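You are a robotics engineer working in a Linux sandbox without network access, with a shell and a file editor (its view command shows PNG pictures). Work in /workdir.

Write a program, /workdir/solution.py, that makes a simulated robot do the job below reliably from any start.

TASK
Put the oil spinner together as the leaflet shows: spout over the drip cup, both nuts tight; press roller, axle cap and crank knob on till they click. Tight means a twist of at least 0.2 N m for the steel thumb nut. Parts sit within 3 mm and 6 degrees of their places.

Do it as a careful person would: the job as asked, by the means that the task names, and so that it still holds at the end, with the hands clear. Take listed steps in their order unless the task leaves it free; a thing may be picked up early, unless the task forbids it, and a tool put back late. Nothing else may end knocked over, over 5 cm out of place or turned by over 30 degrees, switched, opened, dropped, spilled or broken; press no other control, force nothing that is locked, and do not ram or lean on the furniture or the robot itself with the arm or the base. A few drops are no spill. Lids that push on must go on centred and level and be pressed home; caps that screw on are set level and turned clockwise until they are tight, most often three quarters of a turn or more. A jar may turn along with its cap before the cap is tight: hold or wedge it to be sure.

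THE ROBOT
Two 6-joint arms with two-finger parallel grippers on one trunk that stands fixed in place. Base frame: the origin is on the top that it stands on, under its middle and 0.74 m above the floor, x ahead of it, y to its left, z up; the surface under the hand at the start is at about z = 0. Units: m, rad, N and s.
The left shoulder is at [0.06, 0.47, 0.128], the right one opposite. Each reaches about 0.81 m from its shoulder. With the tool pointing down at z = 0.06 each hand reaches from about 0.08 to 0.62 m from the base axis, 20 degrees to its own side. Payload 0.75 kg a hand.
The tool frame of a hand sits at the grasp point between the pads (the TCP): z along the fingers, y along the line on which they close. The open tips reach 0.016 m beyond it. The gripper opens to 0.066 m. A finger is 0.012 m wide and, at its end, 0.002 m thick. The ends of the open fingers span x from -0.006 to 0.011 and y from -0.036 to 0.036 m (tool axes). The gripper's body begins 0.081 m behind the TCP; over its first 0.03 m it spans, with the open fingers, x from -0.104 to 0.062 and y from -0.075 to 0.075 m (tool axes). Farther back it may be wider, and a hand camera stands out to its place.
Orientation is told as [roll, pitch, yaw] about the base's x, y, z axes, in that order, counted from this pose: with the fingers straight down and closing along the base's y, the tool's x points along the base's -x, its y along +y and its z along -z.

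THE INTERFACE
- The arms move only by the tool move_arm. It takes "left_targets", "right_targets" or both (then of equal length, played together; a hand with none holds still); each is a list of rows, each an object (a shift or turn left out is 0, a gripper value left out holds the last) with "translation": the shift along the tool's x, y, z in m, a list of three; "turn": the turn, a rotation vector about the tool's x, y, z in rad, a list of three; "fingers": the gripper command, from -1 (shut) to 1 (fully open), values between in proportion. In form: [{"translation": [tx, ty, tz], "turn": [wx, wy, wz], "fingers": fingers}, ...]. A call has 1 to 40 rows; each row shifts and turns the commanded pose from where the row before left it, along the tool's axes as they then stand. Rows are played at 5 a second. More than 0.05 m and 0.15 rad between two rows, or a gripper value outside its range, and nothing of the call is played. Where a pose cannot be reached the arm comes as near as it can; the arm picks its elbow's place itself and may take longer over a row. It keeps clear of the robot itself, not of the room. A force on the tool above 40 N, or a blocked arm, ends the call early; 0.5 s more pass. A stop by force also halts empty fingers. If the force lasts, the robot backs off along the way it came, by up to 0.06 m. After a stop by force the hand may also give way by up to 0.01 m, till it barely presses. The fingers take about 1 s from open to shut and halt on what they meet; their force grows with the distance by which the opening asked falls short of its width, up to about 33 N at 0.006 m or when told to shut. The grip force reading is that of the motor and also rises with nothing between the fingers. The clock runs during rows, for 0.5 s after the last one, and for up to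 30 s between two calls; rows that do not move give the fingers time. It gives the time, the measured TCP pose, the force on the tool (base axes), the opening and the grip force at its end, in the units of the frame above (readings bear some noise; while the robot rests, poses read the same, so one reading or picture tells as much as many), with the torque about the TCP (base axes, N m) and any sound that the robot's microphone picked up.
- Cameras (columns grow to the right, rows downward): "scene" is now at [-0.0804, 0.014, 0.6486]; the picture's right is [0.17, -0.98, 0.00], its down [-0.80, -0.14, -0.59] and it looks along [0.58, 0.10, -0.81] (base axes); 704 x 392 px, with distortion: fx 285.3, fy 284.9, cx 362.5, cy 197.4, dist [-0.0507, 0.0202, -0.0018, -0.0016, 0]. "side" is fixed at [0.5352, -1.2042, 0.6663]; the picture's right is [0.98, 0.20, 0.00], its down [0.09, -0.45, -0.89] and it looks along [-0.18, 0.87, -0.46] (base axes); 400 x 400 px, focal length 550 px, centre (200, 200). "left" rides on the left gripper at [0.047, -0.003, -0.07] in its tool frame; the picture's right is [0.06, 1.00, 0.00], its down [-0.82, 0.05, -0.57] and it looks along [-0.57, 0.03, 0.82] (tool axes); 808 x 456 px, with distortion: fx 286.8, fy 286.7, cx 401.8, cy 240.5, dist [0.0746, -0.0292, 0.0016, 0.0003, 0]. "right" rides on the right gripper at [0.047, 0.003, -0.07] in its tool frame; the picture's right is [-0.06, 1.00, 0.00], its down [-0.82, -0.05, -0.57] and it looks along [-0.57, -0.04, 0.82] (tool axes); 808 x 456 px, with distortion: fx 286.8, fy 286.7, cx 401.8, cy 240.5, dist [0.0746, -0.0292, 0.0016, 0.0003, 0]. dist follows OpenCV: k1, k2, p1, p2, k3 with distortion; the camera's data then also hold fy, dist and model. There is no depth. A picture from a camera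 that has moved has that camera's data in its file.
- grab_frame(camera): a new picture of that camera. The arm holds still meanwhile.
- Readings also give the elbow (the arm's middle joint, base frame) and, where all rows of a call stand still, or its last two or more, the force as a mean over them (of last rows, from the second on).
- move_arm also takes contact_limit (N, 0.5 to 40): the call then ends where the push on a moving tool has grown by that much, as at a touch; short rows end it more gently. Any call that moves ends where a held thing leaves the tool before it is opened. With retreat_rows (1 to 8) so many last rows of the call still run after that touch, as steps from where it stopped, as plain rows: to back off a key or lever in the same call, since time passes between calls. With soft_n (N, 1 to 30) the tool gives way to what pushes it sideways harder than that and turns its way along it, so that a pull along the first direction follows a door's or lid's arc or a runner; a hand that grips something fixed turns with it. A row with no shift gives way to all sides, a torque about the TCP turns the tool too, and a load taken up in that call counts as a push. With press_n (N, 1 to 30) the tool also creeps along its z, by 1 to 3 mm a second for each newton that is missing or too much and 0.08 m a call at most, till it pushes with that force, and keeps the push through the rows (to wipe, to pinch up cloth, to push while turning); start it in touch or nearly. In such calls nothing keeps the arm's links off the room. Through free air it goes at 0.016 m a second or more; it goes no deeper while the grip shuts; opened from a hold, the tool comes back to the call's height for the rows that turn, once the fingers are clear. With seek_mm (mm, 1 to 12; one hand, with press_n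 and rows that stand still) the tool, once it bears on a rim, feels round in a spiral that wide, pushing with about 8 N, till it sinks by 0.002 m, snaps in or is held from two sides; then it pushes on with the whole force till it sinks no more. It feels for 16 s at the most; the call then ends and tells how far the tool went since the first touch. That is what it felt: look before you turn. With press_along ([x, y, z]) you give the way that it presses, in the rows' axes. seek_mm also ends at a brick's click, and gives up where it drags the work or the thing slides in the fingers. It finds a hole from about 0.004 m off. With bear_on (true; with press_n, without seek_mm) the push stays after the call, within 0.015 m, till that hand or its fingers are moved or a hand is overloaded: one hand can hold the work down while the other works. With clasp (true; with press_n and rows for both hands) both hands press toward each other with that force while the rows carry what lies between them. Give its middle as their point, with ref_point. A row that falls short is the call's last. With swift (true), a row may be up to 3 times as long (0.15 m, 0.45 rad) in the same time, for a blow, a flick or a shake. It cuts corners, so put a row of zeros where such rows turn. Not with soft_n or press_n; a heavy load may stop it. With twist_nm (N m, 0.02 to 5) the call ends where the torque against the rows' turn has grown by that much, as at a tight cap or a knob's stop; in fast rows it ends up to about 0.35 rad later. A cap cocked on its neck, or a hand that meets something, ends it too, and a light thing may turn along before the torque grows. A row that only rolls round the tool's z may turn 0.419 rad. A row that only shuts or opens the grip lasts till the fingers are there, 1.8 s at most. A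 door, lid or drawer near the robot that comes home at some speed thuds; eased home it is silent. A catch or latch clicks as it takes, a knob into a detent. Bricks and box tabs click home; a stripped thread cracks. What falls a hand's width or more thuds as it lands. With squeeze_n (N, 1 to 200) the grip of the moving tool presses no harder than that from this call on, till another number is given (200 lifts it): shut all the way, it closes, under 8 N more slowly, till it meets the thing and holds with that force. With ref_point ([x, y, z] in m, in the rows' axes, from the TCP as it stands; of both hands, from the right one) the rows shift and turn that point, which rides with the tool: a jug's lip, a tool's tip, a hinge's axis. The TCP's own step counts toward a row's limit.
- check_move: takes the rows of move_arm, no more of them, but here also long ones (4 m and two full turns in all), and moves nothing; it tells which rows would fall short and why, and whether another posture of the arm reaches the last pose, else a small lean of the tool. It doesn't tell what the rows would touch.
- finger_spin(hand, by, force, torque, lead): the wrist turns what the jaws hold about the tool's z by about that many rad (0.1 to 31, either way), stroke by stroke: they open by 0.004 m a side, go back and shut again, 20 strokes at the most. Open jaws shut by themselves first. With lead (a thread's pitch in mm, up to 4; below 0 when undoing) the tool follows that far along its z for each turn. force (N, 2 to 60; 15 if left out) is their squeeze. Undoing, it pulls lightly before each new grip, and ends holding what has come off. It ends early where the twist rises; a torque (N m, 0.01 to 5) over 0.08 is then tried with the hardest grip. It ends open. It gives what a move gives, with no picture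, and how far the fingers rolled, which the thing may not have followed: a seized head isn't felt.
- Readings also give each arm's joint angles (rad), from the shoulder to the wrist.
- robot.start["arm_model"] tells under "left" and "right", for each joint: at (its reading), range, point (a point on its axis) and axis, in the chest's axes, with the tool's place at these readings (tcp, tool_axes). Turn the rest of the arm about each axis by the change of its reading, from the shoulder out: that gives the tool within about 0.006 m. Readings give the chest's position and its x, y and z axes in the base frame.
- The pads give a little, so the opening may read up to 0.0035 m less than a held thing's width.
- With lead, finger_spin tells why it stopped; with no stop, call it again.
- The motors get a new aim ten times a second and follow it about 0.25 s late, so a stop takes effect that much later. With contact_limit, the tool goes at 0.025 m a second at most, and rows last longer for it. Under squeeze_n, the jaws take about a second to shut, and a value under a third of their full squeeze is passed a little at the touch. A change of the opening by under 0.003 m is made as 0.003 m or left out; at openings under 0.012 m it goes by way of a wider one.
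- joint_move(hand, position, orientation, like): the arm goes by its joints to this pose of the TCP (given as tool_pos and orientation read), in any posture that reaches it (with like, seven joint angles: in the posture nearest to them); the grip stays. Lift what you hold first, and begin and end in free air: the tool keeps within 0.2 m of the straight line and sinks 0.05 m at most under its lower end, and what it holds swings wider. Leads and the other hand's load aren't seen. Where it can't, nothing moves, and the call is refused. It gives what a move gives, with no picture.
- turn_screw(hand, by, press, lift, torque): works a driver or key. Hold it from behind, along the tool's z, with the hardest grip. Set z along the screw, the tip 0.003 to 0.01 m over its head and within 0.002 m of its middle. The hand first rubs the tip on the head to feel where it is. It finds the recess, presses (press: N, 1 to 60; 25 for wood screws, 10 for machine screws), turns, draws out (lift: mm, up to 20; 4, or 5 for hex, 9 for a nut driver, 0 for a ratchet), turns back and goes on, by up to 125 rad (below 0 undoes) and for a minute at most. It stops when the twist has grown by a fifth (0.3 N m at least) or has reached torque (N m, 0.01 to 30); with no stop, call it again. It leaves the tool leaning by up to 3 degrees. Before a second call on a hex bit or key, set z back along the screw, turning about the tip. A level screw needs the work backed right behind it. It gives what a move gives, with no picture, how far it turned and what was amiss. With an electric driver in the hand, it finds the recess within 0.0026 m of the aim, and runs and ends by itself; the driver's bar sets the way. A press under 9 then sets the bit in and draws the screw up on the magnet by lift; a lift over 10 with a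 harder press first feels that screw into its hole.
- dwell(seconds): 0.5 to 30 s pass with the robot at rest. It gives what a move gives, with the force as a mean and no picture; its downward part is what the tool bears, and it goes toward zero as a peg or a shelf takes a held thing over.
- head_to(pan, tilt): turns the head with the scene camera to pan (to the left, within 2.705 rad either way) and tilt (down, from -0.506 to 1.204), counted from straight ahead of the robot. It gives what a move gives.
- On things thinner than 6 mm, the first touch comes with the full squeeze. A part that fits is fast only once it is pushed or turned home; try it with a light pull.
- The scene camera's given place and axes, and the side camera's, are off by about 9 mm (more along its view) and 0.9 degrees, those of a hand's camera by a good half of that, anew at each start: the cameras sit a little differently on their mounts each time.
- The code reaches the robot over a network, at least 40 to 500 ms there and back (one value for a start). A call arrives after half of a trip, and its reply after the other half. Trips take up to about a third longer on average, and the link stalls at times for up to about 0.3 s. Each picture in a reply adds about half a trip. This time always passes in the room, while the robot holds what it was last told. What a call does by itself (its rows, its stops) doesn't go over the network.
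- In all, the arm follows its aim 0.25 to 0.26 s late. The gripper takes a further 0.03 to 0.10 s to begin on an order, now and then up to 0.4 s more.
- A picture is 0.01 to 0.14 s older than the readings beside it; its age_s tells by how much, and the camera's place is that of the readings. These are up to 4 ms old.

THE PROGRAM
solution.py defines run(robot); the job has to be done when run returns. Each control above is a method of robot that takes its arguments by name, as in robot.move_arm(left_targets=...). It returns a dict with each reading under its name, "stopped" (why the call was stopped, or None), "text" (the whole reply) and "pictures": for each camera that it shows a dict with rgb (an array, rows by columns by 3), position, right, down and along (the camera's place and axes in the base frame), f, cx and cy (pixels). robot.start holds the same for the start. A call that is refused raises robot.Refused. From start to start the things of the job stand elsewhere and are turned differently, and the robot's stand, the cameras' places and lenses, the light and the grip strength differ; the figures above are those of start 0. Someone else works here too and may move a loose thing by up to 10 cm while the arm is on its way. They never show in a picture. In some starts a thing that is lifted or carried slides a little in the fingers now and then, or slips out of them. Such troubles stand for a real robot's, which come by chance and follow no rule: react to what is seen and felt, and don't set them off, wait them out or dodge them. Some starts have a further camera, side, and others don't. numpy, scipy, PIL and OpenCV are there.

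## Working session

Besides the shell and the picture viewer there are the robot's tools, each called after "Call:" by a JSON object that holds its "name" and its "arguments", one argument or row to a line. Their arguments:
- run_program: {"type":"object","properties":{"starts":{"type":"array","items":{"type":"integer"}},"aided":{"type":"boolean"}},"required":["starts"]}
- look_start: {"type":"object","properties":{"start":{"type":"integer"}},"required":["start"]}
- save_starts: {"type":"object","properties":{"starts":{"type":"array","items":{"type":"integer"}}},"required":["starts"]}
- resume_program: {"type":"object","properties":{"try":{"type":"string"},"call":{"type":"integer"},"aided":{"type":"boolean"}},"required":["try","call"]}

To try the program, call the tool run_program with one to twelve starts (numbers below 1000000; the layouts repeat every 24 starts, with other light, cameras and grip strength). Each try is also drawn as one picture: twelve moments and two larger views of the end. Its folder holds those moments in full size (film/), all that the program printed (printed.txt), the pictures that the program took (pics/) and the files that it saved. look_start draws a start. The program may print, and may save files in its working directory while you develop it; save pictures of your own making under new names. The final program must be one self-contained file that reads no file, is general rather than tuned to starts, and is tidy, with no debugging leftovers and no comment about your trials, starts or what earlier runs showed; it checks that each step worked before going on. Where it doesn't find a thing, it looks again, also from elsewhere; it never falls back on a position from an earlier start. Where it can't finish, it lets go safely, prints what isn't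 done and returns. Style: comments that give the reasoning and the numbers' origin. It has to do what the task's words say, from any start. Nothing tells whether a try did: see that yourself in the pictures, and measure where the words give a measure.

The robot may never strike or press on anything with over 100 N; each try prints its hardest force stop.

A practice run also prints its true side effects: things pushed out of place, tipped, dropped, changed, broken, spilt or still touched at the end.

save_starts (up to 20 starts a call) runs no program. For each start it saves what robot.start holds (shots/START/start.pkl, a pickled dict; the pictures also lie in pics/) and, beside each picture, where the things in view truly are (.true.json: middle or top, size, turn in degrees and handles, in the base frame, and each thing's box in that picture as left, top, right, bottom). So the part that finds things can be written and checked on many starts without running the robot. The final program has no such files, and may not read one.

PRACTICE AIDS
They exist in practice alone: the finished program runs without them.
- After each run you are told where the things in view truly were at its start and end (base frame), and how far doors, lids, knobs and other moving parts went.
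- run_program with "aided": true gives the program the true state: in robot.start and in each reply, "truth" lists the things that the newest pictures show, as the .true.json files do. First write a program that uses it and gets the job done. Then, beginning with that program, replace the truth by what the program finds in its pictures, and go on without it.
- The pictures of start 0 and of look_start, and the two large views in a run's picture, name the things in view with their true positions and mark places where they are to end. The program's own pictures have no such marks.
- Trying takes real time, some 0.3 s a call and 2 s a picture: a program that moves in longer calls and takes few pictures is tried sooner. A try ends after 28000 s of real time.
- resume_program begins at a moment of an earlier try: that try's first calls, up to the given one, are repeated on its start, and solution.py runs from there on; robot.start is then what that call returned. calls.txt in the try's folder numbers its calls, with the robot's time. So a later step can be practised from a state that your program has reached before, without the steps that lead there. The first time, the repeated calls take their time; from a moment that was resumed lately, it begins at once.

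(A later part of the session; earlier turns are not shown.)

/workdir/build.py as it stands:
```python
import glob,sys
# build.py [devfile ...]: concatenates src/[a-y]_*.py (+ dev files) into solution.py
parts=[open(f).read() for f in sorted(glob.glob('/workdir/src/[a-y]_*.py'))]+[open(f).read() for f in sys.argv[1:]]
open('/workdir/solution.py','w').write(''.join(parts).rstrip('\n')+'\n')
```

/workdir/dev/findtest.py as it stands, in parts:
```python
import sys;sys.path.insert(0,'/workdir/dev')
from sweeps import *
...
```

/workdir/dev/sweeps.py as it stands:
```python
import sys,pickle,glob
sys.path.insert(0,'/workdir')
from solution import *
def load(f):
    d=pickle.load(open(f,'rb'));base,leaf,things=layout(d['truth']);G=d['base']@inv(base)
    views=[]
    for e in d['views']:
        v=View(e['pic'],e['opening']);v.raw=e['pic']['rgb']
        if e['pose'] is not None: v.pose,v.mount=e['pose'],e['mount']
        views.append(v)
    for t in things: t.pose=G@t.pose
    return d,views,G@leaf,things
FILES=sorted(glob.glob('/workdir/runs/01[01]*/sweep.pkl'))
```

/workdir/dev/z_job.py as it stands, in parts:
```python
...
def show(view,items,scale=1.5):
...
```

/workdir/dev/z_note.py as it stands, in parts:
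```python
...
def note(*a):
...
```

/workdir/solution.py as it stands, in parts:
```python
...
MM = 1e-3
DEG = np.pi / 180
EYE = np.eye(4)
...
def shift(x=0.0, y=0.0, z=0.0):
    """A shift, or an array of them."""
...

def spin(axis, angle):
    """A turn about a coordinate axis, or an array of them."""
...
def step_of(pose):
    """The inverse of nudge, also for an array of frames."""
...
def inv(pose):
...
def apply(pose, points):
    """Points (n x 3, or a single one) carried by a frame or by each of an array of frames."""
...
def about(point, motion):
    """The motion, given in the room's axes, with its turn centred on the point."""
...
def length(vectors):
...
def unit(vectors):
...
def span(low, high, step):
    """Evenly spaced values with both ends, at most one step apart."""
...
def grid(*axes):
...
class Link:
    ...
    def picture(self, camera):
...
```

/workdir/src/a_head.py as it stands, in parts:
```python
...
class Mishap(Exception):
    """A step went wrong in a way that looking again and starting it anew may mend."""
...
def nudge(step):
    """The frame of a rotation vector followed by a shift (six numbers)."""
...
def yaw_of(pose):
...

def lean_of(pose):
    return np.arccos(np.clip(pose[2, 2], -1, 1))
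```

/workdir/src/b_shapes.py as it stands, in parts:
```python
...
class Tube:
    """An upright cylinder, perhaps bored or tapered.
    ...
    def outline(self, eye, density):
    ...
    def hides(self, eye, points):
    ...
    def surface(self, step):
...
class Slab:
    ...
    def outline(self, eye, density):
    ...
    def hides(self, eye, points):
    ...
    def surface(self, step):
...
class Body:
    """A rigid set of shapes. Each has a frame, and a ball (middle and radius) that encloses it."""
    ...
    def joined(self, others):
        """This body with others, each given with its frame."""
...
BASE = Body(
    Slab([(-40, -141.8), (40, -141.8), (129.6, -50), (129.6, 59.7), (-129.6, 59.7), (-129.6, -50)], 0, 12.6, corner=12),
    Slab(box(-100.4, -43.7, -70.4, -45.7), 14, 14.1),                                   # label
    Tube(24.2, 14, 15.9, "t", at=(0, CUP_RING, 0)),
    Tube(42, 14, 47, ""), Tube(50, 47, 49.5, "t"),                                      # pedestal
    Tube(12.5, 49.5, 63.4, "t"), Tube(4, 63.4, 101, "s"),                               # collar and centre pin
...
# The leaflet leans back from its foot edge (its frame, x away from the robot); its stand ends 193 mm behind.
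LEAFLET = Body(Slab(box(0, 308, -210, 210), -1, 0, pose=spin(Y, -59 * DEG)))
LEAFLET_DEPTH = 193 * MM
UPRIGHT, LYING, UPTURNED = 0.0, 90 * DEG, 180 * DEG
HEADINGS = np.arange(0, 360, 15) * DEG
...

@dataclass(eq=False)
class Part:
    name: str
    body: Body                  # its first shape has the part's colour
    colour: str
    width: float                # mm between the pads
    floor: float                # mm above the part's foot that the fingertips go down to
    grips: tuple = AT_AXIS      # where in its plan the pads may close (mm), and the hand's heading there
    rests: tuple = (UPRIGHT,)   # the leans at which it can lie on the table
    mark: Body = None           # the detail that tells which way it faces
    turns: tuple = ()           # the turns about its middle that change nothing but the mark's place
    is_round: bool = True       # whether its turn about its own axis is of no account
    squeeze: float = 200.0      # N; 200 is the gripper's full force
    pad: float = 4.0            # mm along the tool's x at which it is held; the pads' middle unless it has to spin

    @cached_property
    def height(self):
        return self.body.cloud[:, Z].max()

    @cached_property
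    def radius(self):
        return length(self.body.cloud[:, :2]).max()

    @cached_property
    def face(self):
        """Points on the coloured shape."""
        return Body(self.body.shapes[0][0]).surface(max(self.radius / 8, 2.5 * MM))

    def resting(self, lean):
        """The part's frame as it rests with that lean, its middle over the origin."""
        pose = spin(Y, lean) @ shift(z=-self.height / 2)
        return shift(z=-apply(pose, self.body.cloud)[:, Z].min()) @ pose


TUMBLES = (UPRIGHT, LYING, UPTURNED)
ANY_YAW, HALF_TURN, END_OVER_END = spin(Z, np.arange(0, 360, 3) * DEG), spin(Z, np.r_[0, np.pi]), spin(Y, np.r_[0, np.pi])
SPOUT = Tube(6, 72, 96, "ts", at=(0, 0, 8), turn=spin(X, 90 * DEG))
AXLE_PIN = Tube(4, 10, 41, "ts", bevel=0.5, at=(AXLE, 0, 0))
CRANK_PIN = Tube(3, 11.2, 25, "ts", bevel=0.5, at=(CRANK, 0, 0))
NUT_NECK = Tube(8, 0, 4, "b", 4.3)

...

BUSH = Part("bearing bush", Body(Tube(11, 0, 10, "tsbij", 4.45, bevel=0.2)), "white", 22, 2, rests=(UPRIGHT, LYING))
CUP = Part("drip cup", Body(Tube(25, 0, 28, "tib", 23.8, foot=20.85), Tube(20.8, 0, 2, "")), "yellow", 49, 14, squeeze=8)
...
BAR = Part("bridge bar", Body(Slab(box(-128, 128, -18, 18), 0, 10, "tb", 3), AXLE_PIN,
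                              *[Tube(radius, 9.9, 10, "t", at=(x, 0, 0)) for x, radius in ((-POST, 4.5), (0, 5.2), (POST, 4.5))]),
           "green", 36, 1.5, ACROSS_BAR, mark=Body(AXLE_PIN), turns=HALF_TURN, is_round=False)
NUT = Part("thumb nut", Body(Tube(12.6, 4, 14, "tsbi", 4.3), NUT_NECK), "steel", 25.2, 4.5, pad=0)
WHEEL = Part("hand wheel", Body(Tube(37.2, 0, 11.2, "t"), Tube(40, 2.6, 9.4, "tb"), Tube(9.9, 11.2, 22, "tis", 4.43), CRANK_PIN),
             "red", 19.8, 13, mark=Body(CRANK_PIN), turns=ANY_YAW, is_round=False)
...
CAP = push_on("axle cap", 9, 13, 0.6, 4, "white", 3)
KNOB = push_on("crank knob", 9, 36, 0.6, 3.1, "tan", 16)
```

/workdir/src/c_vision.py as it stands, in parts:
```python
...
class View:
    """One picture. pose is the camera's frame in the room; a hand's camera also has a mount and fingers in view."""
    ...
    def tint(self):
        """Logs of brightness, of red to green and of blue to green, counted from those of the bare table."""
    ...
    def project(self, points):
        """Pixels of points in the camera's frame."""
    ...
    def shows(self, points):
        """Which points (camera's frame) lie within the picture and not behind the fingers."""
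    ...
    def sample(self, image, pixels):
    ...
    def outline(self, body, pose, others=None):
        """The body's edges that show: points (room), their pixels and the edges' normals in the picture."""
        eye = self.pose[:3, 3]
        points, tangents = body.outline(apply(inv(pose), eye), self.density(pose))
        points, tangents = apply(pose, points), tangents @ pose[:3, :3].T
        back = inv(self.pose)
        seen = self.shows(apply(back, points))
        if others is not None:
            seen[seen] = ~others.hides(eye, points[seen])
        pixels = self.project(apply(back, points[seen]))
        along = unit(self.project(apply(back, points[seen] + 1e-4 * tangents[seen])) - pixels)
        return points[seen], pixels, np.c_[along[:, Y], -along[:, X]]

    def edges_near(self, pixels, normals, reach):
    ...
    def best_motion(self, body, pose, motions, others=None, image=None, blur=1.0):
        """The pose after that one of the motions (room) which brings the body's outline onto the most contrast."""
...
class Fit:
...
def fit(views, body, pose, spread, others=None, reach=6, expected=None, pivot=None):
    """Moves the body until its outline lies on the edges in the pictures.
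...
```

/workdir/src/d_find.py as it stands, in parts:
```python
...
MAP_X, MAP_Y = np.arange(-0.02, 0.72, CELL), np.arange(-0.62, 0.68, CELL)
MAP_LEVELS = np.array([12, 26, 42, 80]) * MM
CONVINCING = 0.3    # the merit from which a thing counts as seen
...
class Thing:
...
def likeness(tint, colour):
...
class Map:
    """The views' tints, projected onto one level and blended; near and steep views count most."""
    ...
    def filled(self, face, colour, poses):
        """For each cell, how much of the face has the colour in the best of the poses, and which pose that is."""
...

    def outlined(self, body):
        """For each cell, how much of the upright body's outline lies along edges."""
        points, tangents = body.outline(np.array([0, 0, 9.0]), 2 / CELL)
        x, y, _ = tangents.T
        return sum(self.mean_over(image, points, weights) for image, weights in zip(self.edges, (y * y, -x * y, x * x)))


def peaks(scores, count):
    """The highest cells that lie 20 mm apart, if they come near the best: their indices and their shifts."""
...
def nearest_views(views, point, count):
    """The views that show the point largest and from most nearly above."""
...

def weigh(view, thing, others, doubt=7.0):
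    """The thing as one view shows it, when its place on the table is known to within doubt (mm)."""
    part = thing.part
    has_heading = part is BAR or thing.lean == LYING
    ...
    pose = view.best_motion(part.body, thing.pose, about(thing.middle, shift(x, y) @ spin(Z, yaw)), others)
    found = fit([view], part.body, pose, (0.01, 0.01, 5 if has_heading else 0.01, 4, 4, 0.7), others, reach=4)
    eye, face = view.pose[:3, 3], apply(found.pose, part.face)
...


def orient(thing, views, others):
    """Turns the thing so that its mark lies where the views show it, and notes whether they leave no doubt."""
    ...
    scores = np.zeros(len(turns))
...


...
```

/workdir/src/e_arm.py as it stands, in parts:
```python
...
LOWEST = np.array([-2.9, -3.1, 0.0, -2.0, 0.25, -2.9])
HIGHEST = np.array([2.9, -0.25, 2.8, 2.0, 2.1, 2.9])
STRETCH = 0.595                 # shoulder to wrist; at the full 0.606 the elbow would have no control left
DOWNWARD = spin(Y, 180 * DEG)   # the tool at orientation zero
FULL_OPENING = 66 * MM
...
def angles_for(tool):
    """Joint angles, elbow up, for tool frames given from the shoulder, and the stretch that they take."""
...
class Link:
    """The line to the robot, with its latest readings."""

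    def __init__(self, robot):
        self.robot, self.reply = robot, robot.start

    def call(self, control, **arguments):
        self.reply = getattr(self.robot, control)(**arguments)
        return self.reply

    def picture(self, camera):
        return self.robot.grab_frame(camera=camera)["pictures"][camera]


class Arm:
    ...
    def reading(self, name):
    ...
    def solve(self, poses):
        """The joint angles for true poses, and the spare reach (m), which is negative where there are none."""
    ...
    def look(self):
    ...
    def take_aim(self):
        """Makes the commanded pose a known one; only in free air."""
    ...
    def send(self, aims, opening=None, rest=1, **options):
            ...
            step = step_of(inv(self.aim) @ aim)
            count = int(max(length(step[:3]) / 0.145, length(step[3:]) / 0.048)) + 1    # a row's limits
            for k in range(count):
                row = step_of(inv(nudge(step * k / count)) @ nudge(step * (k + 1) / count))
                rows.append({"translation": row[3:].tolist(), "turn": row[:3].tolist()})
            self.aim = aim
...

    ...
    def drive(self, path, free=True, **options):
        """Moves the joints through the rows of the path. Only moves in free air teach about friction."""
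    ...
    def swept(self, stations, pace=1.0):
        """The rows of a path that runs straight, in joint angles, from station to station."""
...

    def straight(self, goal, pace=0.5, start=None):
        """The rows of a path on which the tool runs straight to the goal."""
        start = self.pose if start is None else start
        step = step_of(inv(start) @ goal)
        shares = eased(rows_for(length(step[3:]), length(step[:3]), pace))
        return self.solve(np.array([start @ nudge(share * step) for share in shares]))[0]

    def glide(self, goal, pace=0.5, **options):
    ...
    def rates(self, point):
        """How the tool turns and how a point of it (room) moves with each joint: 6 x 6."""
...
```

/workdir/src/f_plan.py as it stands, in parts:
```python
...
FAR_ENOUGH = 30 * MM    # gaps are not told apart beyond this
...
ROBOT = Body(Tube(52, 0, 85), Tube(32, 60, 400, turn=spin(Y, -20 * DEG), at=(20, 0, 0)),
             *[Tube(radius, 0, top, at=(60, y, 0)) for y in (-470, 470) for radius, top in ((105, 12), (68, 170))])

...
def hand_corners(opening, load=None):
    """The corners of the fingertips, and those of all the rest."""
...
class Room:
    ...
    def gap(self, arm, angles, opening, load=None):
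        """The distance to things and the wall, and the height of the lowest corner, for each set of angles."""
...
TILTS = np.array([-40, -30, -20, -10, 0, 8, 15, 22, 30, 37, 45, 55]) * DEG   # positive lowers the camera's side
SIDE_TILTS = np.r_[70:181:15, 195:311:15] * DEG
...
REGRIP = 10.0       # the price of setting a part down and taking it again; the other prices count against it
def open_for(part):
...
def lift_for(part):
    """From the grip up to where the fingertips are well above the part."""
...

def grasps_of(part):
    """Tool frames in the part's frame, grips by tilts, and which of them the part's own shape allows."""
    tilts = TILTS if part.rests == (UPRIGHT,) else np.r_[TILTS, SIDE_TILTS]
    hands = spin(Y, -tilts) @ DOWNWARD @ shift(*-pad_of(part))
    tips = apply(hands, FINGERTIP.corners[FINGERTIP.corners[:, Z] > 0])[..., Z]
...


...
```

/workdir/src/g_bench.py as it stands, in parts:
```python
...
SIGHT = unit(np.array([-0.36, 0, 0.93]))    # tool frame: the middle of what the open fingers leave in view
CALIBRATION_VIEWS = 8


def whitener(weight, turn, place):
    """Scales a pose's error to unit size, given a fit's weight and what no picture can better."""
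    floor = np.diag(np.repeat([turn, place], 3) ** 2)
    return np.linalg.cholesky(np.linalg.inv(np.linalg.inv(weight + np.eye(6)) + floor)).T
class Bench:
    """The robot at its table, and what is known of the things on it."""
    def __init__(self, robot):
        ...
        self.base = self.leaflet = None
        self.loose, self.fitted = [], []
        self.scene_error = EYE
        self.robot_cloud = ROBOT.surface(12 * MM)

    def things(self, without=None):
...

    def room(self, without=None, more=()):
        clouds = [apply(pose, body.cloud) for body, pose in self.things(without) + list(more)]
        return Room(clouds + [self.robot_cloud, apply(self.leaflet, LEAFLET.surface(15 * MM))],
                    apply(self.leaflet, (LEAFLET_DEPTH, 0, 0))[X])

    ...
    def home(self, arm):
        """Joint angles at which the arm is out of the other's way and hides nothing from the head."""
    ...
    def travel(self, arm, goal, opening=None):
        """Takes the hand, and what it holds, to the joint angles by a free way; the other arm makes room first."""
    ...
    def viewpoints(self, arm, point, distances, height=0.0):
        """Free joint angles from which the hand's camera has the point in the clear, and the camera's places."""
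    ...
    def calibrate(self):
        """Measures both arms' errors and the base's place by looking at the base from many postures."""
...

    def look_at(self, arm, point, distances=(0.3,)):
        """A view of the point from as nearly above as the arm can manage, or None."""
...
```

```bash
cd /workdir; python - <<'E'
s=open('src/d_find.py').read()
a=s.index('def orient(');
s=s[:a]+'''def mark_outlines(thing, turns, eye, density, others):
    """What the eye would see of the thing's mark after each of the turns: points, tangents, the turn's number."""
    part, found = thing.part, []
    for number, pose in enumerate(thing.pose @ turns):
        points, tangents = part.mark.outline(apply(inv(pose), eye), density)
        found.append(np.c_[apply(pose, points), tangents @ pose[:3, :3].T, np.full(len(points), number)])
    found = np.vstack(found)
    found = found[~others.joined([(part.body, thing.pose)]).hides(eye, found[:, :3])]
    return found[:, :3], found[:, 3:6], found[:, 6].astype(int)


def orient(thing, views, others):
    """Turns the thing so that its mark lies where the views show it. Gives the turns that are still open.

    Each view votes for a turn where the mark would lie on edges, and against it where it would lie on none.
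    """
    part, votes, sights = thing.part, [np.zeros(len(thing.part.turns))], [None]
    for view in views:
        seen = weigh(view, thing, others, 3)
        if seen.merit > CONVINCING:
            density = view.density(seen.pose)
            points, tangents, numbers = mark_outlines(seen, part.turns, view.pose[:3, 3], density, others)
            shown = view.shows(apply(inv(view.pose), points))
            pixels, normals = view.trace(points[shown], tangents[shown])
            change = length(view.sample(view.tones, pixels + 1.5 * normals) - view.sample(view.tones, pixels - 1.5 * normals))
            whole = len(part.mark.outline(np.array([0, 0, -1.0]), density)[0])
            votes.append(np.bincount(numbers[shown], np.minimum(change, 1.5) - 0.7, len(part.turns)) / whole)
            sights.append((view, seen))
    scores = np.sum(votes, 0)
    best = scores.argmax()
    turns = inv(part.turns[best]) @ part.turns
    rivals = (length(step_of(turns)[:, :3]) > 25 * DEG) & (scores > scores[best] - 0.25)
    thing.pose, thing.oriented = thing.pose @ part.turns[best], not rivals.any()
    note("orient", part.name, np.array(votes)[1:, best], scores[length(step_of(turns)[:, :3]) > 25 * DEG].max())
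    clearest = sights[np.array(votes)[:, best].argmax()]
    if thing.oriented and clearest and part.turns is ANY_YAW:
        view, seen = clearest
        thing.pose = fit([view], part.body, seen.pose @ part.turns[best], (0.01, 0.01, 2, 1, 1, 0.5), others, reach=3).pose
    return np.vstack([EYE[None], turns[rivals]])


def overlap(one, other):
    """Whether two things would be in the same place."""
    plans = [cKDTree(apply(thing.pose, thing.part.body.cloud)[:, :2]) for thing in (one, other)]
    return min(plans[0].query(other.middle[:2])[0], plans[1].query(one.middle[:2])[0]) < 9 * MM


def find(parts, views, known, screen, tumbled=False):
    """Things for as many of the parts as the views show, apart from the known bodies (body, pose).

    Colour and outline on the map propose places; fitting the part to the best views of each decides.
    """
    maps, others, proposals = {}, Body().joined(known), []
    taken = cKDTree(np.vstack([apply(pose, body.cloud) for body, pose in known]))
    free = taken.query(np.column_stack(grid(MAP_X[::2], MAP_Y[::2], [0.012])), distance_upper_bound=8 * MM)[0] > 1
    free = cv2.resize(free.reshape(len(MAP_X[::2]), -1).astype(np.float32), (len(MAP_Y), len(MAP_X)))
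    for part in dict.fromkeys(parts):
        for lean in part.rests[:2 if tumbled else 1]:
            yaws = np.arange(0, 180, 7.5 if part is BAR else 20) if part is BAR or lean == LYING else np.zeros(1)
            poses = spin(Z, yaws * DEG) @ part.resting(lean)
            level = abs(MAP_LEVELS - apply(poses[0], part.face)[:, Z].max() + 3 * MM).argmin()
            if level not in maps:
                maps[level] = Map(views, MAP_LEVELS[level], screen)
            scores, which = maps[level].filled(part.face, part.colour, poses)
            if len(poses) == 1:
                scores *= maps[level].outlined(part.body)
            for cell, place in peaks(scores * free, 5):
                thing = Thing(part, place @ poses[which[cell]], oriented=part.mark is None)
                seen = sorted((weigh(view, thing, others) for view in nearest_views(views, thing.middle, 3)),
                              key=lambda thing: -thing.merit)
                if seen:
                    seen[0].merit = np.mean([thing.merit for thing in seen[:2]])
                    proposals.append(seen[0])
    found, wanted = [], list(parts)
    for thing in sorted(proposals, key=lambda thing: -thing.merit):
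        if thing.merit > CONVINCING and thing.part in wanted and not any(overlap(thing, other) for other in found):
            wanted.remove(thing.part)
            found.append(thing)
    return found


def find_base(view, body):
    """The base, with what is fitted to it, from its green plate; None if the view does not show it."""
    poses, plate = spin(Z, np.arange(0, 360, 10) * DEG), Body(BASE.shapes[0][0]).surface(6 * MM)
    scores, which = Map([view], 12 * MM).filled(plate, "green", poses)
    x, y, yaw = grid(*[span(-18, 18, 3) * MM] * 2, span(-9, 9, 1.5) * DEG)
    fits = [Fit(EYE, 0.0, 0, EYE)]
    for cell, place in peaks(scores, 2):
        middle = apply(place @ poses[which[cell]], plate.mean(0))
        for turn in HEADINGS[::6]:    # the plate's plan alone hardly tells its sides apart
            pose = about(middle, spin(Z, turn)) @ place @ poses[which[cell]]
            pose = view.best_motion(body, pose, about(middle, shift(x, y) @ spin(Z, yaw)), blur=1.5)
            fits.append(fit([view], body, pose, (0.7, 0.7, 5, 15, 15, 8), reach=6))
    best = max(fits, key=lambda found: found.support)
    note("base fits", np.array([f.support for f in fits]))
    return best.pose if best.support > 0.4 else None


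def find_leaflet(view):
    """The leaflet, which faces the robot: the place of its sheet that is bright inside and has the table before it."""
    x, y = grid(span(0.3, 0.66, 0.004), span(-0.3, 0.3, 0.006))
    along, across = grid(span(4, 304, 20) * MM, span(-204, 204, 34) * MM)
    inside = apply(LEAFLET.shapes[0][1], np.c_[along, across, 0 * along])
    border = inside[(along < 5 * MM) | ((abs(across) > 200 * MM) & (along < 0.09))]
    outside = border + np.where(border[:, :1] < 5 * MM, (-10 * MM, 0, -3 * MM), np.sign(border * (0, 1, 0)) * 14 * MM)
    light = [view.sample(view.tint[..., 0], view.project(apply(inv(view.pose) @ shift(x, y), points))) for points in (border, outside)]
    best = np.clip(light[0] - light[1], -0.3, 0.3).mean(1).argmax()
    return fit([view], LEAFLET, shift(x[best], y[best]), (0.5, 0.5, 5, 15, 15, 3), reach=6).pose


'''
s=s.replace('''    def outlined(self, body):''','''    def outlined(self, body):''')
open('src/d_find.py','w').write(s)

s=open('src/c_vision.py').read()
s=s.replace('''        back = inv(self.pose)
        seen = self.shows(apply(back, points))
        if others is not None:
            seen[seen] = ~others.hides(eye, points[seen])
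        pixels = self.project(apply(back, points[seen]))
        along = unit(self.project(apply(back, points[seen] + 1e-4 * tangents[seen])) - pixels)
        return points[seen], pixels, np.c_[along[:, Y], -along[:, X]]
''','''        seen = self.shows(apply(inv(self.pose), points))
        if others is not None:
            seen[seen] = ~others.hides(eye, points[seen])
        return points[seen], *self.trace(points[seen], tangents[seen])

    def trace(self, points, tangents):
        """The pixels of points on edges (room), and the edges' normals in the picture."""
        pixels, ahead = self.project(apply(inv(self.pose), np.array([points, points + 1e-4 * tangents])))
        return pixels, unit(ahead - pixels)[:, ::-1] * (1, -1)
''')
open('src/c_vision.py','w').write(s)

s=open('src/b_shapes.py').read()
a=s.index('TUMBLES = ');b=s.index('SPOUT = ')
s=s[:a]+'''ANY_YAW, HALF_TURN = spin(Z, np.arange(0, 360, 1.5) * DEG), spin(Z, np.r_[0, np.pi])
'''+s[b:]
a=s.index('NUT_NECK = ');b=s.index('BUSH = Part')
s=s[:a]+'''

def end_over_end(height):
    return np.array([EYE, shift(z=height * MM) @ spin(Y, np.pi)])


def push_on(name, radius, height, bevel, bore, colour, floor, rests=(UPRIGHT, LYING)):
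    """A cylinder with a blind hole in its foot. The hood round the mark keeps grazing views of it from counting."""
    return Part(name, Body(Tube(radius, 0, height, bevel=bevel)), colour, 2 * radius, floor, rests=rests,
                mark=Body(Tube(bore, 0, 0.1, "b"), Tube(40, -3, 3, "", bore + 4.5)), turns=end_over_end(height))


'''+s[b:]
s=s.replace('''Body(Tube(12.6, 4, 14, "tsbi", 4.3), NUT_NECK), "steel", 25.2, 4.5, pad=0)''','''Body(Tube(12.6, 4, 14, "tsbi", 4.3), Tube(8, 0, 4, "", 4.3)), "steel", 25.2, 4, pad=0)''')
s=s.replace('''3.1, "tan", 16)''','''3.1, "tan", 16, rests=(LYING, UPRIGHT))''')
s=s.replace("# the leans at which it can lie on the table","# the leans at which it can rest on the table, the usual one first")
s=s.replace("# the turns about its middle that change nothing but the mark's place","# the turns that change nothing but the mark's place")
open('src/b_shapes.py','w').write(s)
E
python build.py dev/z_note.py; cat > /tmp/t5.py <<'E'
import sys;sys.path.insert(0,'/workdir/dev')
from sweeps import *
import solution
solution.note=print
for f in FILES:
    d,views,leaf,things=load(f);t0=time.time()
    b=find_base(views[0],BASE);t1=time.time();l=find_leaflet(views[0])
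    print(f[-22:-10],f'{t1-t0:.1f} {time.time()-t1:.1f}',step_of(inv(d['base'])@b)/np.repeat([DEG,MM],3),step_of(inv(leaf)@l)/np.repeat([DEG,MM],3))
    l2=fit(nearest_views(views[1:],l[:3,3],5),LEAFLET,d['base']@inv(b)@l,(0.3,0.3,3,15,15,2),Body().joined([(BASE,d['base'])]),reach=12)
    print('    ',l2.support,step_of(inv(leaf)@l2.pose)/np.repeat([DEG,MM],3))
E
python /tmp/t5.py
```

```text
base fits [0.   0.76 0.22 0.2  0.22 0.24 0.13 0.35 0.17]
s/010_start0 3.4 0.1 [ 0.56 -0.23  0.99 -0.29 19.5   5.96] [-0.04 -0.17  1.32 30.62 -1.31  2.53]
     0.7002053388090349 [ 0.37  0.42  0.4   1.63 -5.44  2.04]
base fits [0.   0.76 0.16 0.21 0.19 0.26 0.21 0.21 0.24]
/011_start10 2.2 0.1 [-0.05 -0.09  0.99 -1.15  9.97  7.44] [ 0.11 -0.06  1.21 10.19  7.31  0.11]
     0.47109207708779444 [ 0.32 -0.13 -0.2   5.44 -6.51 -6.65]
base fits [0.   0.76 0.19 0.25 0.16 0.19 0.27 0.31 0.3 ]
/011_start11 2.9 0.1 [  0.38  -0.65   0.65  10.44 -10.37   1.01] [ -0.54  -0.09   1.09  -0.3  -16.28  -3.58]
     0.43526170798898073 [-0.21  0.06 -0.92  4.82 -5.94 -4.33]
base fits [0.   0.81 0.23 0.17 0.22 0.19 0.36 0.36 0.26]
s/011_start3 2.8 0.1 [ 0.29  0.01 -0.8   5.61  5.98 11.96] [-0.09 -0.14 -0.77 16.46 -5.21  5.29]
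     0.675609756097561 [ 0.47  0.03  0.29  5.24 -1.39 -7.05]
base fits [0.   0.74 0.18 0.18 0.21 0.16 0.24 0.34 0.32]
s/011_start4 2.3 0.1 [ -0.07  -0.36  -0.61  11.96  16.04 -12.16] [ -0.06   0.04  -0.26  11.51 -14.15  -3.29]
     0.8858560794044665 [ 0.03 -0.94  0.03 -0.4  -0.2   5.71]
base fits [0.   0.7  0.23 0.25 0.17 0.24 0.21 0.39 0.19]
s/011_start6 2.5 0.1 [ -0.11   0.05  -0.53 -10.92   0.11  -1.75] [-0.04 -0.24 -0.45 -3.03 10.62  2.99]
     0.8179190751445087 [ 0.33 -0.87  0.21 -0.32  0.11  5.4 ]
base fits [0.   0.83 0.16 0.25 0.31 0.23 0.3  0.36 0.15]
s/011_start7 2.5 0.1 [  0.58   0.63  -0.76  -5.58  -5.94 -13.11] [-0.06  0.4   0.43  1.08 -8.02 -7.35]
     0.8589341692789969 [ 0.24 -0.52  0.46 -0.23  0.9   5.74]
base fits [0.   0.72 0.26 0.25 0.22 0.24 0.27 0.25 0.37]
s/011_start9 2.6 0.1 [ 0.35  0.34 -0.13 -5.66 13.14  1.04] [ 0.24  0.15 -0.25 21.9  12.64 -5.41]
     0.7543424317617866 [-0.17  0.16 -0.06  3.86  6.8  -2.88]
```

```bash
cd /workdir; python - <<'E'
s=open('src/b_shapes.py').read()
s=s.replace("pose=spin(Y, -59 * DEG)))","pose=shift(z=5 * MM) @ spin(Y, -59 * DEG)))")
open('src/b_shapes.py','w').write(s)

s=open('src/d_find.py').read()
s=s.replace('''def weigh(view, thing, others, doubt=7.0):''','''def merit_of(view, part, found, others):
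    """How far a fit is borne out by edges and colour, from 0 to 1; it is less where little of the part shows."""
    eye, face = view.pose[:3, 3], apply(found.pose, part.face)
    face = apply(inv(view.pose), face[~others.joined([(part.body, found.pose)]).hides(eye, face)])
    colours = likeness(view.sample(view.tint, view.project(face[view.shows(face)])), part.colour)
    whole = len(part.body.outline(apply(inv(found.pose), eye), view.density(found.pose))[0])
    return found.support * colours.sum() / (len(colours) + 1) * min(found.count / min(0.6 * whole, 60), 1)


def weigh(view, thing, others, doubt=7.0):''')
a=s.index("    found = fit([view], part.body, pose, (0.01, 0.01, 5 if has_heading");b=s.index("def mark_outlines")
s=s[:a]+'''    found = fit([view], part.body, pose, (0.01, 0.01, 5 if has_heading else 0.01, 4, 4, 0.2), others, reach=4)
    return Thing(part, found.pose, merit_of(view, part, found, others), thing.oriented)


'''+s[b:]
s=s.replace('''    return best.pose if best.support > 0.4 else None''','''    return flattened(best.pose) if best.support > 0.45 else None''')
s=s.replace('''    return fit([view], LEAFLET, shift(x[best], y[best]), (0.5, 0.5, 5, 15, 15, 3), reach=6).pose''','''    return shift(x[best], y[best])''')
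s=s.replace("border[:, :1] < 5 * MM, (-10 * MM, 0, -3 * MM)","border[:, :1] < 5 * MM, (-10 * MM, 0, -8 * MM)")
open('src/d_find.py','w').write(s)

s=open('src/a_head.py').read()
s=s.replace('''def lean_of(pose):''','''def flattened(pose):
    """The pose as it would stand on the table."""
    return shift(*pose[:2, 3]) @ spin(Z, yaw_of(pose))


def lean_of(pose):''')
open('src/a_head.py','w').write(s)

s=open('src/e_arm.py').read()
s=s.replace("HIGHEST = np.array([2.9, -0.25, 2.8,","HIGHEST = np.array([2.9, -0.25, 2.6,")
s=s.replace('''        self.reply = getattr(self.robot, control)(**arguments)
        return self.reply''','''        try:
            self.reply = getattr(self.robot, control)(**arguments)
        except self.robot.Refused as refusal:
            raise Mishap(f"{control} was refused: {refusal}") from refusal
        self.heard += self.reply.get("heard") or ""
        return self.reply''')
s=s.replace('''        self.robot, self.reply = robot, robot.start
''','''        self.robot, self.reply, self.heard = robot, robot.start, ""
''')
s=s.replace('''    """The line to the robot, with its latest readings."""''','''    """The line to the robot, with its latest readings and the sounds it has reported."""''')
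s=s.replace('''            count = int(max(length(step[:3]) / 0.145, length(step[3:]) / 0.048)) + 1    # a row's limits
''','''            most = 0.41 if abs(np.delete(step, Z)).max() < 1e-7 else 0.145    # a row's limits; a plain roll may be longer
            count = int(max(length(step[:3]) / most, length(step[3:]) / 0.048)) + 1
''')
s=s.replace('''                row = step_of(inv(nudge(step * k / count)) @ nudge(step * (k + 1) / count))
''','''                row = step_of(inv(nudge(step * k / count)) @ nudge(step * (k + 1) / count)).round(7)
''')
s=s.replace('''        return self.solve(np.array([start @ nudge(share * step) for share in shares]))[0]
''','''        angles, spare = self.solve(np.array([start @ nudge(share * step) for share in shares]))
        if spare[-1] < -8 * MM and not ((angles[-1] > LOWEST - 0.1) & (angles[-1] < HIGHEST + 0.1) & (spare[-1] == -1)).all():
            raise Mishap(f"the {self.side} arm cannot reach that far")
        return angles
''')
s=s.replace("def straight(self, goal, pace=0.5, start=None):","def straight(self, goal, pace=0.5):").replace("        start = self.pose if start is None else start\n","        start = self.pose\n")
open('src/e_arm.py','w').write(s)

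s=open('src/f_plan.py').read()
s=s.replace("((105, 12), (68, 170))","((105, 12), (78, 170))")
s=s.replace('''def grasps_of(part):
    """Tool frames in the part's frame, grips by tilts, and which of them the part's own shape allows."""
    tilts = TILTS if part.rests == (UPRIGHT,) else np.r_[TILTS, SIDE_TILTS]
''','''def grasps_of(part, tilts):
    """Tool frames in the part's frame, grips by tilts, and which of them the part's own shape allows."""
''')
a=s.index("@dataclass\nclass Move:")
s=s[:a]+'''@dataclass
class Move:
    arm: Arm
    grasp: np.ndarray    # the tool in the part's frame as it is taken
    target: np.ndarray   # where the part is brought
    final: bool


@dataclass
class Stop:
    """A place where a part is taken or put down, with a price for each arm, grip and tilt."""

    pose: np.ndarray
    lift: float          # how far the hand goes straight up and down there
    room: Room
    prices: np.ndarray
    checked: np.ndarray  # for each arm, whether nearness is in the prices yet


class Router:
    """Finds the cheapest chain of grips that takes a part from where it lies to its goal.

    Prices are for lean, stretch and nearness to other things, and for being like a tool pose that has failed.
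    A move costs the prices at both its ends. Nearness is slow to work out, so it is added only where it counts.
    """

    def __init__(self, arms, part, grasps, allowed, failed=()):
        self.arms, self.part, self.grasps, self.allowed, self.failed = arms, part, grasps, allowed, failed

    @classmethod
    def for_loose(cls, arms, thing, failed=()):
        return cls(arms, thing.part, *grasps_of(thing.part, np.r_[TILTS, SIDE_TILTS] if thing.lean else TILTS), failed)

    @classmethod
    def for_held(cls, arm, failed=()):
        """The grip is given, but a round part may still be put down at any heading."""
        grasps = (spin(Z, HEADINGS if arm.held.part.is_round else HEADINGS[:1]) @ inv(arm.held.pose))[:, None]
        return cls([arm], arm.held.part, grasps, np.ones(grasps.shape[:2], bool), failed)

    def stop(self, pose, room, lift=None, extra=0.0):
        lift = lift or lift_for(self.part)
        tools = pose @ self.grasps
        usable = self.allowed & (abs(tools[..., Z, Y]) < 0.13) & (tools[..., Z, Z] < -0.5)
        tools, prices = tools[usable], np.full((len(self.arms),) + usable.shape, np.inf)
        tilt = np.arctan2(-tools[:, Z, X], -tools[:, Z, Z]) / DEG
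        tips, rest = (apply(tools, corners)[..., Z].min(1) for corners in hand_corners(open_for(self.part)))
        common = 0.025 * abs(tilt) + 0.05 * np.maximum(-tilt, 0) + np.where((tips > 0.3 * MM) & (rest > 6 * MM), 0, np.inf)
        for other in self.failed:
            common += 3 * ((length(tools[:, :3, 3] - other[:3, 3]) < 0.03) & (np.einsum("nij,ij->n", tools[:, :3, :3], other[:3, :3]) > 2.8))
        for arm, own in zip(self.arms, prices):
            (angles, spare), spare_above = arm.solve(tools), arm.solve(shift(z=lift) @ tools)[1]
            spare = np.minimum(spare, spare_above)
            price = 0.5 * angles[:, 3] ** 2 + 0.15 * angles[:, 5] ** 2 + 60 * np.maximum(25 * MM - spare, 0)
            own[usable] = np.where(spare > 0, common + price, np.inf)
        return Stop(pose, lift, room, prices + extra, np.zeros(len(self.arms), bool))

    def check(self, stop, number):
        """Raises an arm's prices by how near its open hand comes to other things on its way down."""
        arm, usable = self.arms[number], np.isfinite(stop.prices[number])
        gaps = np.full(usable.sum(), FAR_ENOUGH)
        for rise in span(0, stop.lift, 35 * MM):
            left = gaps > 6 * MM
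            if left.any():
                angles = arm.solve(shift(z=rise) @ stop.pose @ self.grasps[usable][left])[0]
                gaps[left] = np.minimum(gaps[left], stop.room.gap(arm, angles, open_for(self.part))[0])
        stop.prices[number][usable] += np.where(gaps > 6 * MM, 4 * np.maximum((22 * MM - gaps) / (16 * MM), 0) ** 2, np.inf)
        stop.checked[number] = True

    def cheapest_of(self, stops):
        """The stop, the grasp and the price that are best for a single taking or putting down."""
        while stops:
            stop = min(stops, key=lambda stop: stop.prices.min() + 0.5 * (not stop.checked.all()))
            arm, grip, tilt = np.unravel_index(stop.prices.argmin(), stop.prices.shape)
            if stop.checked[arm] or not np.isfinite(stop.prices.min()):
                return stop, self.grasps[grip, tilt], stop.prices.min()
            self.check(stop, arm)
        return None, None, np.inf

    def spots(self, room, leans):
        """Stops at free places on the table, the roomier the cheaper."""
        part, found = self.part, []
        x, y = grid(span(0.09, 0.45, 0.03), span(-0.39, 0.39, 0.03))
        for lean in leans:
            plan = apply(part.resting(lean), part.body.cloud)[:, :2]
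            plan = plan[ConvexHull(plan).vertices]
            plan = np.vstack([np.linspace(a, b, 1 + int(length(b - a) / 0.02), endpoint=False)
                              for a, b in zip(plan, np.roll(plan, 1, 0))] + [(0, 0)])
            yaws = HEADINGS[:1] if part.is_round and lean == UPRIGHT else HEADINGS[::2]
            for yaw in yaws:
                stands = shift(x, y) @ spin(Z, yaw)
                free = room.plan.query(apply(stands, np.c_[plan, np.zeros(len(plan))])[..., :2])[0].min(1)
                price = 30 * np.maximum(0.07 - free, 0)
                chosen, apart = [], 0.04 if len(yaws) == 1 else 0.08
                for k in np.argsort(price + 0.1 * abs(y)):
                    if free[k] > 18 * MM and all(np.hypot(x[k] - x[j], y[k] - y[j]) > apart for j in chosen):
                        chosen.append(k)
                found += [self.stop(stands[k] @ part.resting(lean), room, extra=price[k]) for k in chosen]
        return found

    def first_move(self, start, goal, direct=True):
        """The first move of the cheapest chain, or None. Without direct the chain has a stop on the table."""
        stops = [start, goal]
        chain, total = self.cheapest_chain(stops, 1) if direct else (None, np.inf)
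        if total > REGRIP + 2:
            stops += self.spots(goal.room, {UPRIGHT, round(lean_of(start.pose) / LYING) * LYING})
            other, other_total = self.cheapest_chain(stops, 3)
            chain, total = (other, other_total) if other_total < total else (chain, total)
        if chain is None:
            return None
        arm, kind, stop = chain[0]
        grip, tilt = ((start.prices[arm, :, kind].argmin(), kind) if self.part.is_round
                      else np.unravel_index(kind, self.allowed.shape))
        note("chain", self.part.name, total, [(self.arms[a].side, k) for a, k, _ in chain])
        return Move(self.arms[arm], self.grasps[grip, tilt], stops[stop].pose, stop == 1)

    def cheapest_chain(self, stops, most):
        """The cheapest chain from the first stop to the second, as [(arm, kind of grasp, stop)], and its price.

        It has one move if most is 1, else from two up to most.
        """
        while True:
            # A round part may be put down at another heading, so only the tilt has to match at both ends.
            prices = np.array([(stop.prices.min(1) if self.part.is_round else stop.prices.reshape(len(self.arms), -1))
                               + 0.5 * ~stop.checked[:, None] for stop in stops]).reshape(len(stops), -1)
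            reached, history, best = np.r_[0, np.full(len(stops) - 1, np.inf)], [], (np.inf, 0)
            for count in range(1, most + 1):
                taken = reached[:, None] + prices
                put = taken.min(0) + prices
                history.append((taken.argmin(0), put.argmin(1)))
                reached = put.min(1)
                if (count > 1 or most == 1) and reached[1] < best[0]:
                    best = (reached[1], count)
                reached[:2] = np.inf
                reached += REGRIP
            if best[1] == 0:
                return None, np.inf
            chain, stop, unchecked = [], 1, set()
            for source, way in history[best[1] - 1::-1]:
                arm, kind = divmod(way[stop], prices.shape[1] // len(self.arms))
                chain.insert(0, (arm, kind, stop))
                unchecked |= {(end, arm) for end in (stop, source[way[stop]]) if not stops[end].checked[arm]}
                stop = source[way[stop]]
            if not unchecked:
                return chain, best[0]
            for stop, arm in unchecked:
                self.check(stops[stop], arm)


def free_arc(arm, room, axis, grasp, opening):
    """The widest range of headings (high, low) through which the hand can go round an upright axis at that grasp."""
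    headings = np.arange(0, 720, 4) * DEG
    angles, spare = arm.solve(axis @ spin(Z, headings) @ grasp)
    usable = (spare > 3 * MM) & (abs(angles[:, 3]) < 1.3) & (abs(angles[:, 5]) < 2.7)
    usable[:90][usable[:90]] = usable[90:][usable[90:]] = room.gap(arm, angles[:90][usable[:90]], opening)[0] > 9 * MM
    runs = np.split(np.arange(len(headings)), np.flatnonzero(~usable))
    widest = max(runs, key=len)
    return (headings[widest[-1]], headings[widest[1]]) if len(widest) > 1 else (0.0, 0.0)


'''
open('src/f_plan.py','w').write(s)

s=open('src/g_bench.py').read()
s=s.replace('''CALIBRATION_VIEWS = 8
''','''CALIBRATION_VIEWS = 8

# Places (x, y) that the left hand looks at to see its half of the table, and then to see behind things.
LOOKOUTS = [(0.5, 0.05), (0.52, 0.33), (0.32, 0.3), (0.1, 0.2)]
FURTHER_LOOKOUTS = [(0.2, 0.02), (0.4, 0.18), (0.6, 0.22), (0.45, 0.48), (0.26, 0.46), (0.1, 0.33)]
''')
s=s.replace('''        self.scene_error = EYE
        self.robot_cloud = ROBOT.surface(12 * MM)
''','''        self.robot_cloud = ROBOT.surface(12 * MM)
''')
s=s.replace('''    def room(self, without=None, more=()):
        clouds = [apply(pose, body.cloud) for body, pose in self.things(without) + list(more)]
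''','''    def around(self, thing=None):
        """All that could hide the thing, as one body."""
        return Body().joined(self.things(thing) + [(LEAFLET, self.leaflet), (ROBOT, EYE)])

    def room(self, without=None, things=None):
        clouds = [apply(pose, body.cloud) for body, pose in things or self.things(without)]
''')
a=s.index("    def look_at(self")
s=s[:a]+'''    # ------------------------------------------------------------ looking for things

    def look_at(self, arm, point):
        """Views (one, or none) of a point of the table from as nearly above as the arm can manage."""
        angles, eyes = self.viewpoints(arm, point, (0.3,), height=0.13)    # over the tallest part, found or not
        if not len(angles):
            return []
        price = -2 * unit(eyes - point)[:, Z] + 0.15 * length(angles - arm.angles) + 0.2 * length(angles[:, 3::2])
        self.travel(arm, angles[price.argmin()], FULL_OPENING)
        return [arm.look()]

    def lookouts(self, places):
        return [(arm, np.array([x, side * y, 0])) for arm, side in zip(self.arms[::-1], (-1, 1)) for x, y in places]

    def take_in(self, parts, views, tumbled=False):
        """Adds those of the parts that the views show to the loose things; gives the others."""
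        known, missing = self.things() + [(LEAFLET, self.leaflet), (ROBOT, EYE)], list(parts)
        for thing in find(parts, views, known, Body().joined(known[-2:-1]), tumbled):
            note("found", thing.part.name, thing.merit, thing.middle, thing.lean)
            self.loose.append(thing)
            missing.remove(thing.part)
            if thing.part in (BAR, WHEEL):
                orient(thing, nearest_views(views, thing.middle, 3), self.around(thing))
        return missing

    def survey(self, parts):
        """Finds the base and the leaflet with the head's camera, then the arms' errors, then the parts."""
        for arm in self.arms:
            arm.take_aim()
            arm.drive(arm.swept([arm.angles, self.home(arm)]))
        for pan, tilt in ((0.0, 0.95), (0.3, 0.8), (-0.3, 0.8), (0.0, 1.15)):
            self.link.call("head_to", pan=pan, tilt=tilt)
            scene = View(self.link.picture("scene"))
            self.base = first_guess = find_base(scene, BASE)
            if self.base is not None:
                break
        else:
            raise Mishap("the spinner's base is nowhere to be seen")
        self.leaflet = find_leaflet(scene)
        views = self.calibrate()
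        self.leaflet = fit(nearest_views(views, self.leaflet[:3, 3], 6), LEAFLET, self.base @ inv(first_guess) @ self.leaflet,
                           (0.01, 0.01, 3, 15, 15, 0.01), Body().joined(self.things()), reach=12).pose
        for arm, point in self.lookouts(LOOKOUTS):
            views += self.look_at(arm, point)
        self.loose = []
        self.take_in(parts, views)

    def search(self, parts, near, tumbled):
        """Looks for parts, first round the point near and then farther and farther from it."""
        nearest = min(self.arms, key=lambda arm: length(arm.root[:3, 3] - near))
        places = sorted(self.lookouts(LOOKOUTS + FURTHER_LOOKOUTS), key=lambda place: length(place[1] - near))
        for arm, point in [(nearest, near * (1, 1, 0))] + places:
            views = self.look_at(arm, point)
            parts = self.take_in(parts, views, tumbled) if views else parts
            if not parts:
                return

    def look_at_mark(self, thing, turns):
        """A view from where the thing's mark would show best, over the turns that it may have."""
        others, turns, choices = self.around(thing), turns[::len(turns) // 12 + 1], []
        for arm in self.arms:
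            angles, eyes = self.viewpoints(arm, thing.middle, (0.14 + thing.part.radius,))
            for k in np.random.default_rng(len(self.link.reply["text"])).permutation(len(eyes))[:80]:
                seen = len(mark_outlines(thing, turns, eyes[k], 500, others)[0]) / len(turns)
                choices.append((seen / (1 + 0.04 * length(angles[k] - arm.angles) + 0.1 * abs(angles[k, 3])), arm, angles[k]))
        if not choices:
            raise Mishap(f"no hand gets a view of the {thing.part.name}")
        _, arm, angles = max(choices, key=lambda choice: choice[0])
        self.travel(arm, angles, FULL_OPENING)
        return arm.look()

    def inspect(self, thing):
        """Looks at the thing from one side after another until it is plain which way it faces."""
        views, turns = [], thing.part.turns
        for _ in range(5):
            views.append(self.look_at_mark(thing, turns))
            self.measure(thing, views[-1])
            turns = orient(thing, views, self.around(thing))
            if thing.oriented:
                return
        raise Mishap(f"cannot tell which way the {thing.part.name} faces")

    def measure(self, thing, view):
        """Corrects a loose thing's place from a near view, or forgets it if it is no longer there."""
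        others = self.around(thing)
        if len(view.outline(thing.part.body, thing.pose, others)[0]) > 30:
            seen = weigh(view, thing, others, 8)
            note("measure", thing.part.name, seen.merit, (seen.middle - thing.middle) / MM)
            show(view, [(thing.part.body, seen.pose)])
            if seen.merit < 0.6 * CONVINCING:
                self.loose.remove(thing)
                self.last_seen = thing.middle
                raise Mishap(f"the {thing.part.name} is no longer where it was")
            thing.pose = seen.pose


'''
s=s.replace('''        self.loose, self.fitted = [], []
''','''        self.loose, self.fitted = [], []
        self.last_seen = np.array([0.3, 0.0, 0.0])    # where a search for a lost part begins
''')
open('src/g_bench.py','w').write(s)
E
sed -n '/def straight/,/def glide/p' src/e_arm.py; grep -h heard runs/020_start0/calls.txt | head -3; head -c 600 runs/020_start0/calls.txt
```

```text
    def straight(self, goal, pace=0.5):
        """The rows of a path on which the tool runs straight to the goal."""
        start = self.pose
        step = step_of(inv(start) @ goal)
        shares = eased(rows_for(length(step[3:]), length(step[:3]), pace))
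        angles, spare = self.solve(np.array([start @ nudge(share * step) for share in shares]))
        if spare[-1] < -8 * MM and not ((angles[-1] > LOWEST - 0.1) & (angles[-1] < HIGHEST + 0.1) & (spare[-1] == -1)).all():
            raise Mishap(f"the {self.side} arm cannot reach that far")
        return angles

    def glide(self, goal, pace=0.5, **options):
1 0.9 s joint_move
2 1.7 s joint_move
3 5.1 s move_arm
4 7.6 s move_arm
5 8.8 s head_to
6 8.8 s grab_frame
7 10.3 s move_arm
8 10.3 s grab_frame
9 12.4 s move_arm
10 12.5 s grab_frame
11 14.2 s move_arm
12 14.3 s grab_frame
13 16.2 s move_arm
14 16.3 s grab_frame
15 20.0 s move_arm
16 20.1 s grab_frame
17 25.7 s move_arm
18 25.7 s grab_frame
19 28.8 s move_arm
20 28.8 s grab_frame
21 32.5 s move_arm
22 32.6 s grab_frame
23 38.8 s move_arm
24 38.8 s grab_frame
25 43.4 s move_arm
26 43.4 s grab_frame
27 47.3 s move_arm
28 47.4 s grab_frame
29 50.4 s move_arm
30 50.4 s grab_frame
31 57.6 s move_a
```

```bash
cd /workdir; python - <<'E'
s=open('src/e_arm.py').read()
a=s.index("        angles, spare = self.solve(np.array([start @ nudge(share");b=s.index("    def glide")
s=s[:a]+"        return self.solve(np.array([start @ nudge(share * step) for share in shares]))[0]\n\n"+s[b:]
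s=s.replace('''self.heard += self.reply.get("heard") or ""''','''self.heard += str(self.reply.get("heard", ""))''')
open('src/e_arm.py','w').write(s)
E
cat > dev/z_kp.py <<'E'
def run(robot):
    b=Bench(robot);out=[];rng=np.random.default_rng(1)
    for arm in b.arms:
        arm.take_aim();arm.drive(arm.swept([arm.angles,b.home(arm)]))
    for arm,sg in zip(b.arms,(1,-1)):
        for x,y,z,t in ((0.3,0.3,0.3,0),(0.4,0.15,0.3,25),(0.25,0.2,0.33,15)):
            P=shift(x,sg*y,z)@spin(Z,-sg*0.8)@spin(Y,-t*DEG)@DOWNWARD;q0=arm.solve(P)[0]
            arm.drive(arm.swept([arm.angles,q0]))
            for k in range(8):
                q=q0+rng.uniform(-1,1,6)*np.array([2,3,3,4,4,8])*DEG
                arm.drive(arm.swept([arm.angles,q]),rest=4)
                tau=arm.rates(arm.pose[:3,3]).T@np.r_[arm.reading('wrist_torque'),arm.reading('contact_force')]
                out.append((arm.side,arm.angles,angles_for(inv(arm.shoulder)@arm.aim)[0],tau))
        arm.drive(arm.swept([arm.angles,b.home(arm)]))
    pickle.dump(out,open('kp.pkl','wb'))
E
mv src/h_job.py /tmp/h_job_old.py; python build.py dev/z_note.py dev/z_kp.py; python -c "import solution"
```

```text
(no output)
```

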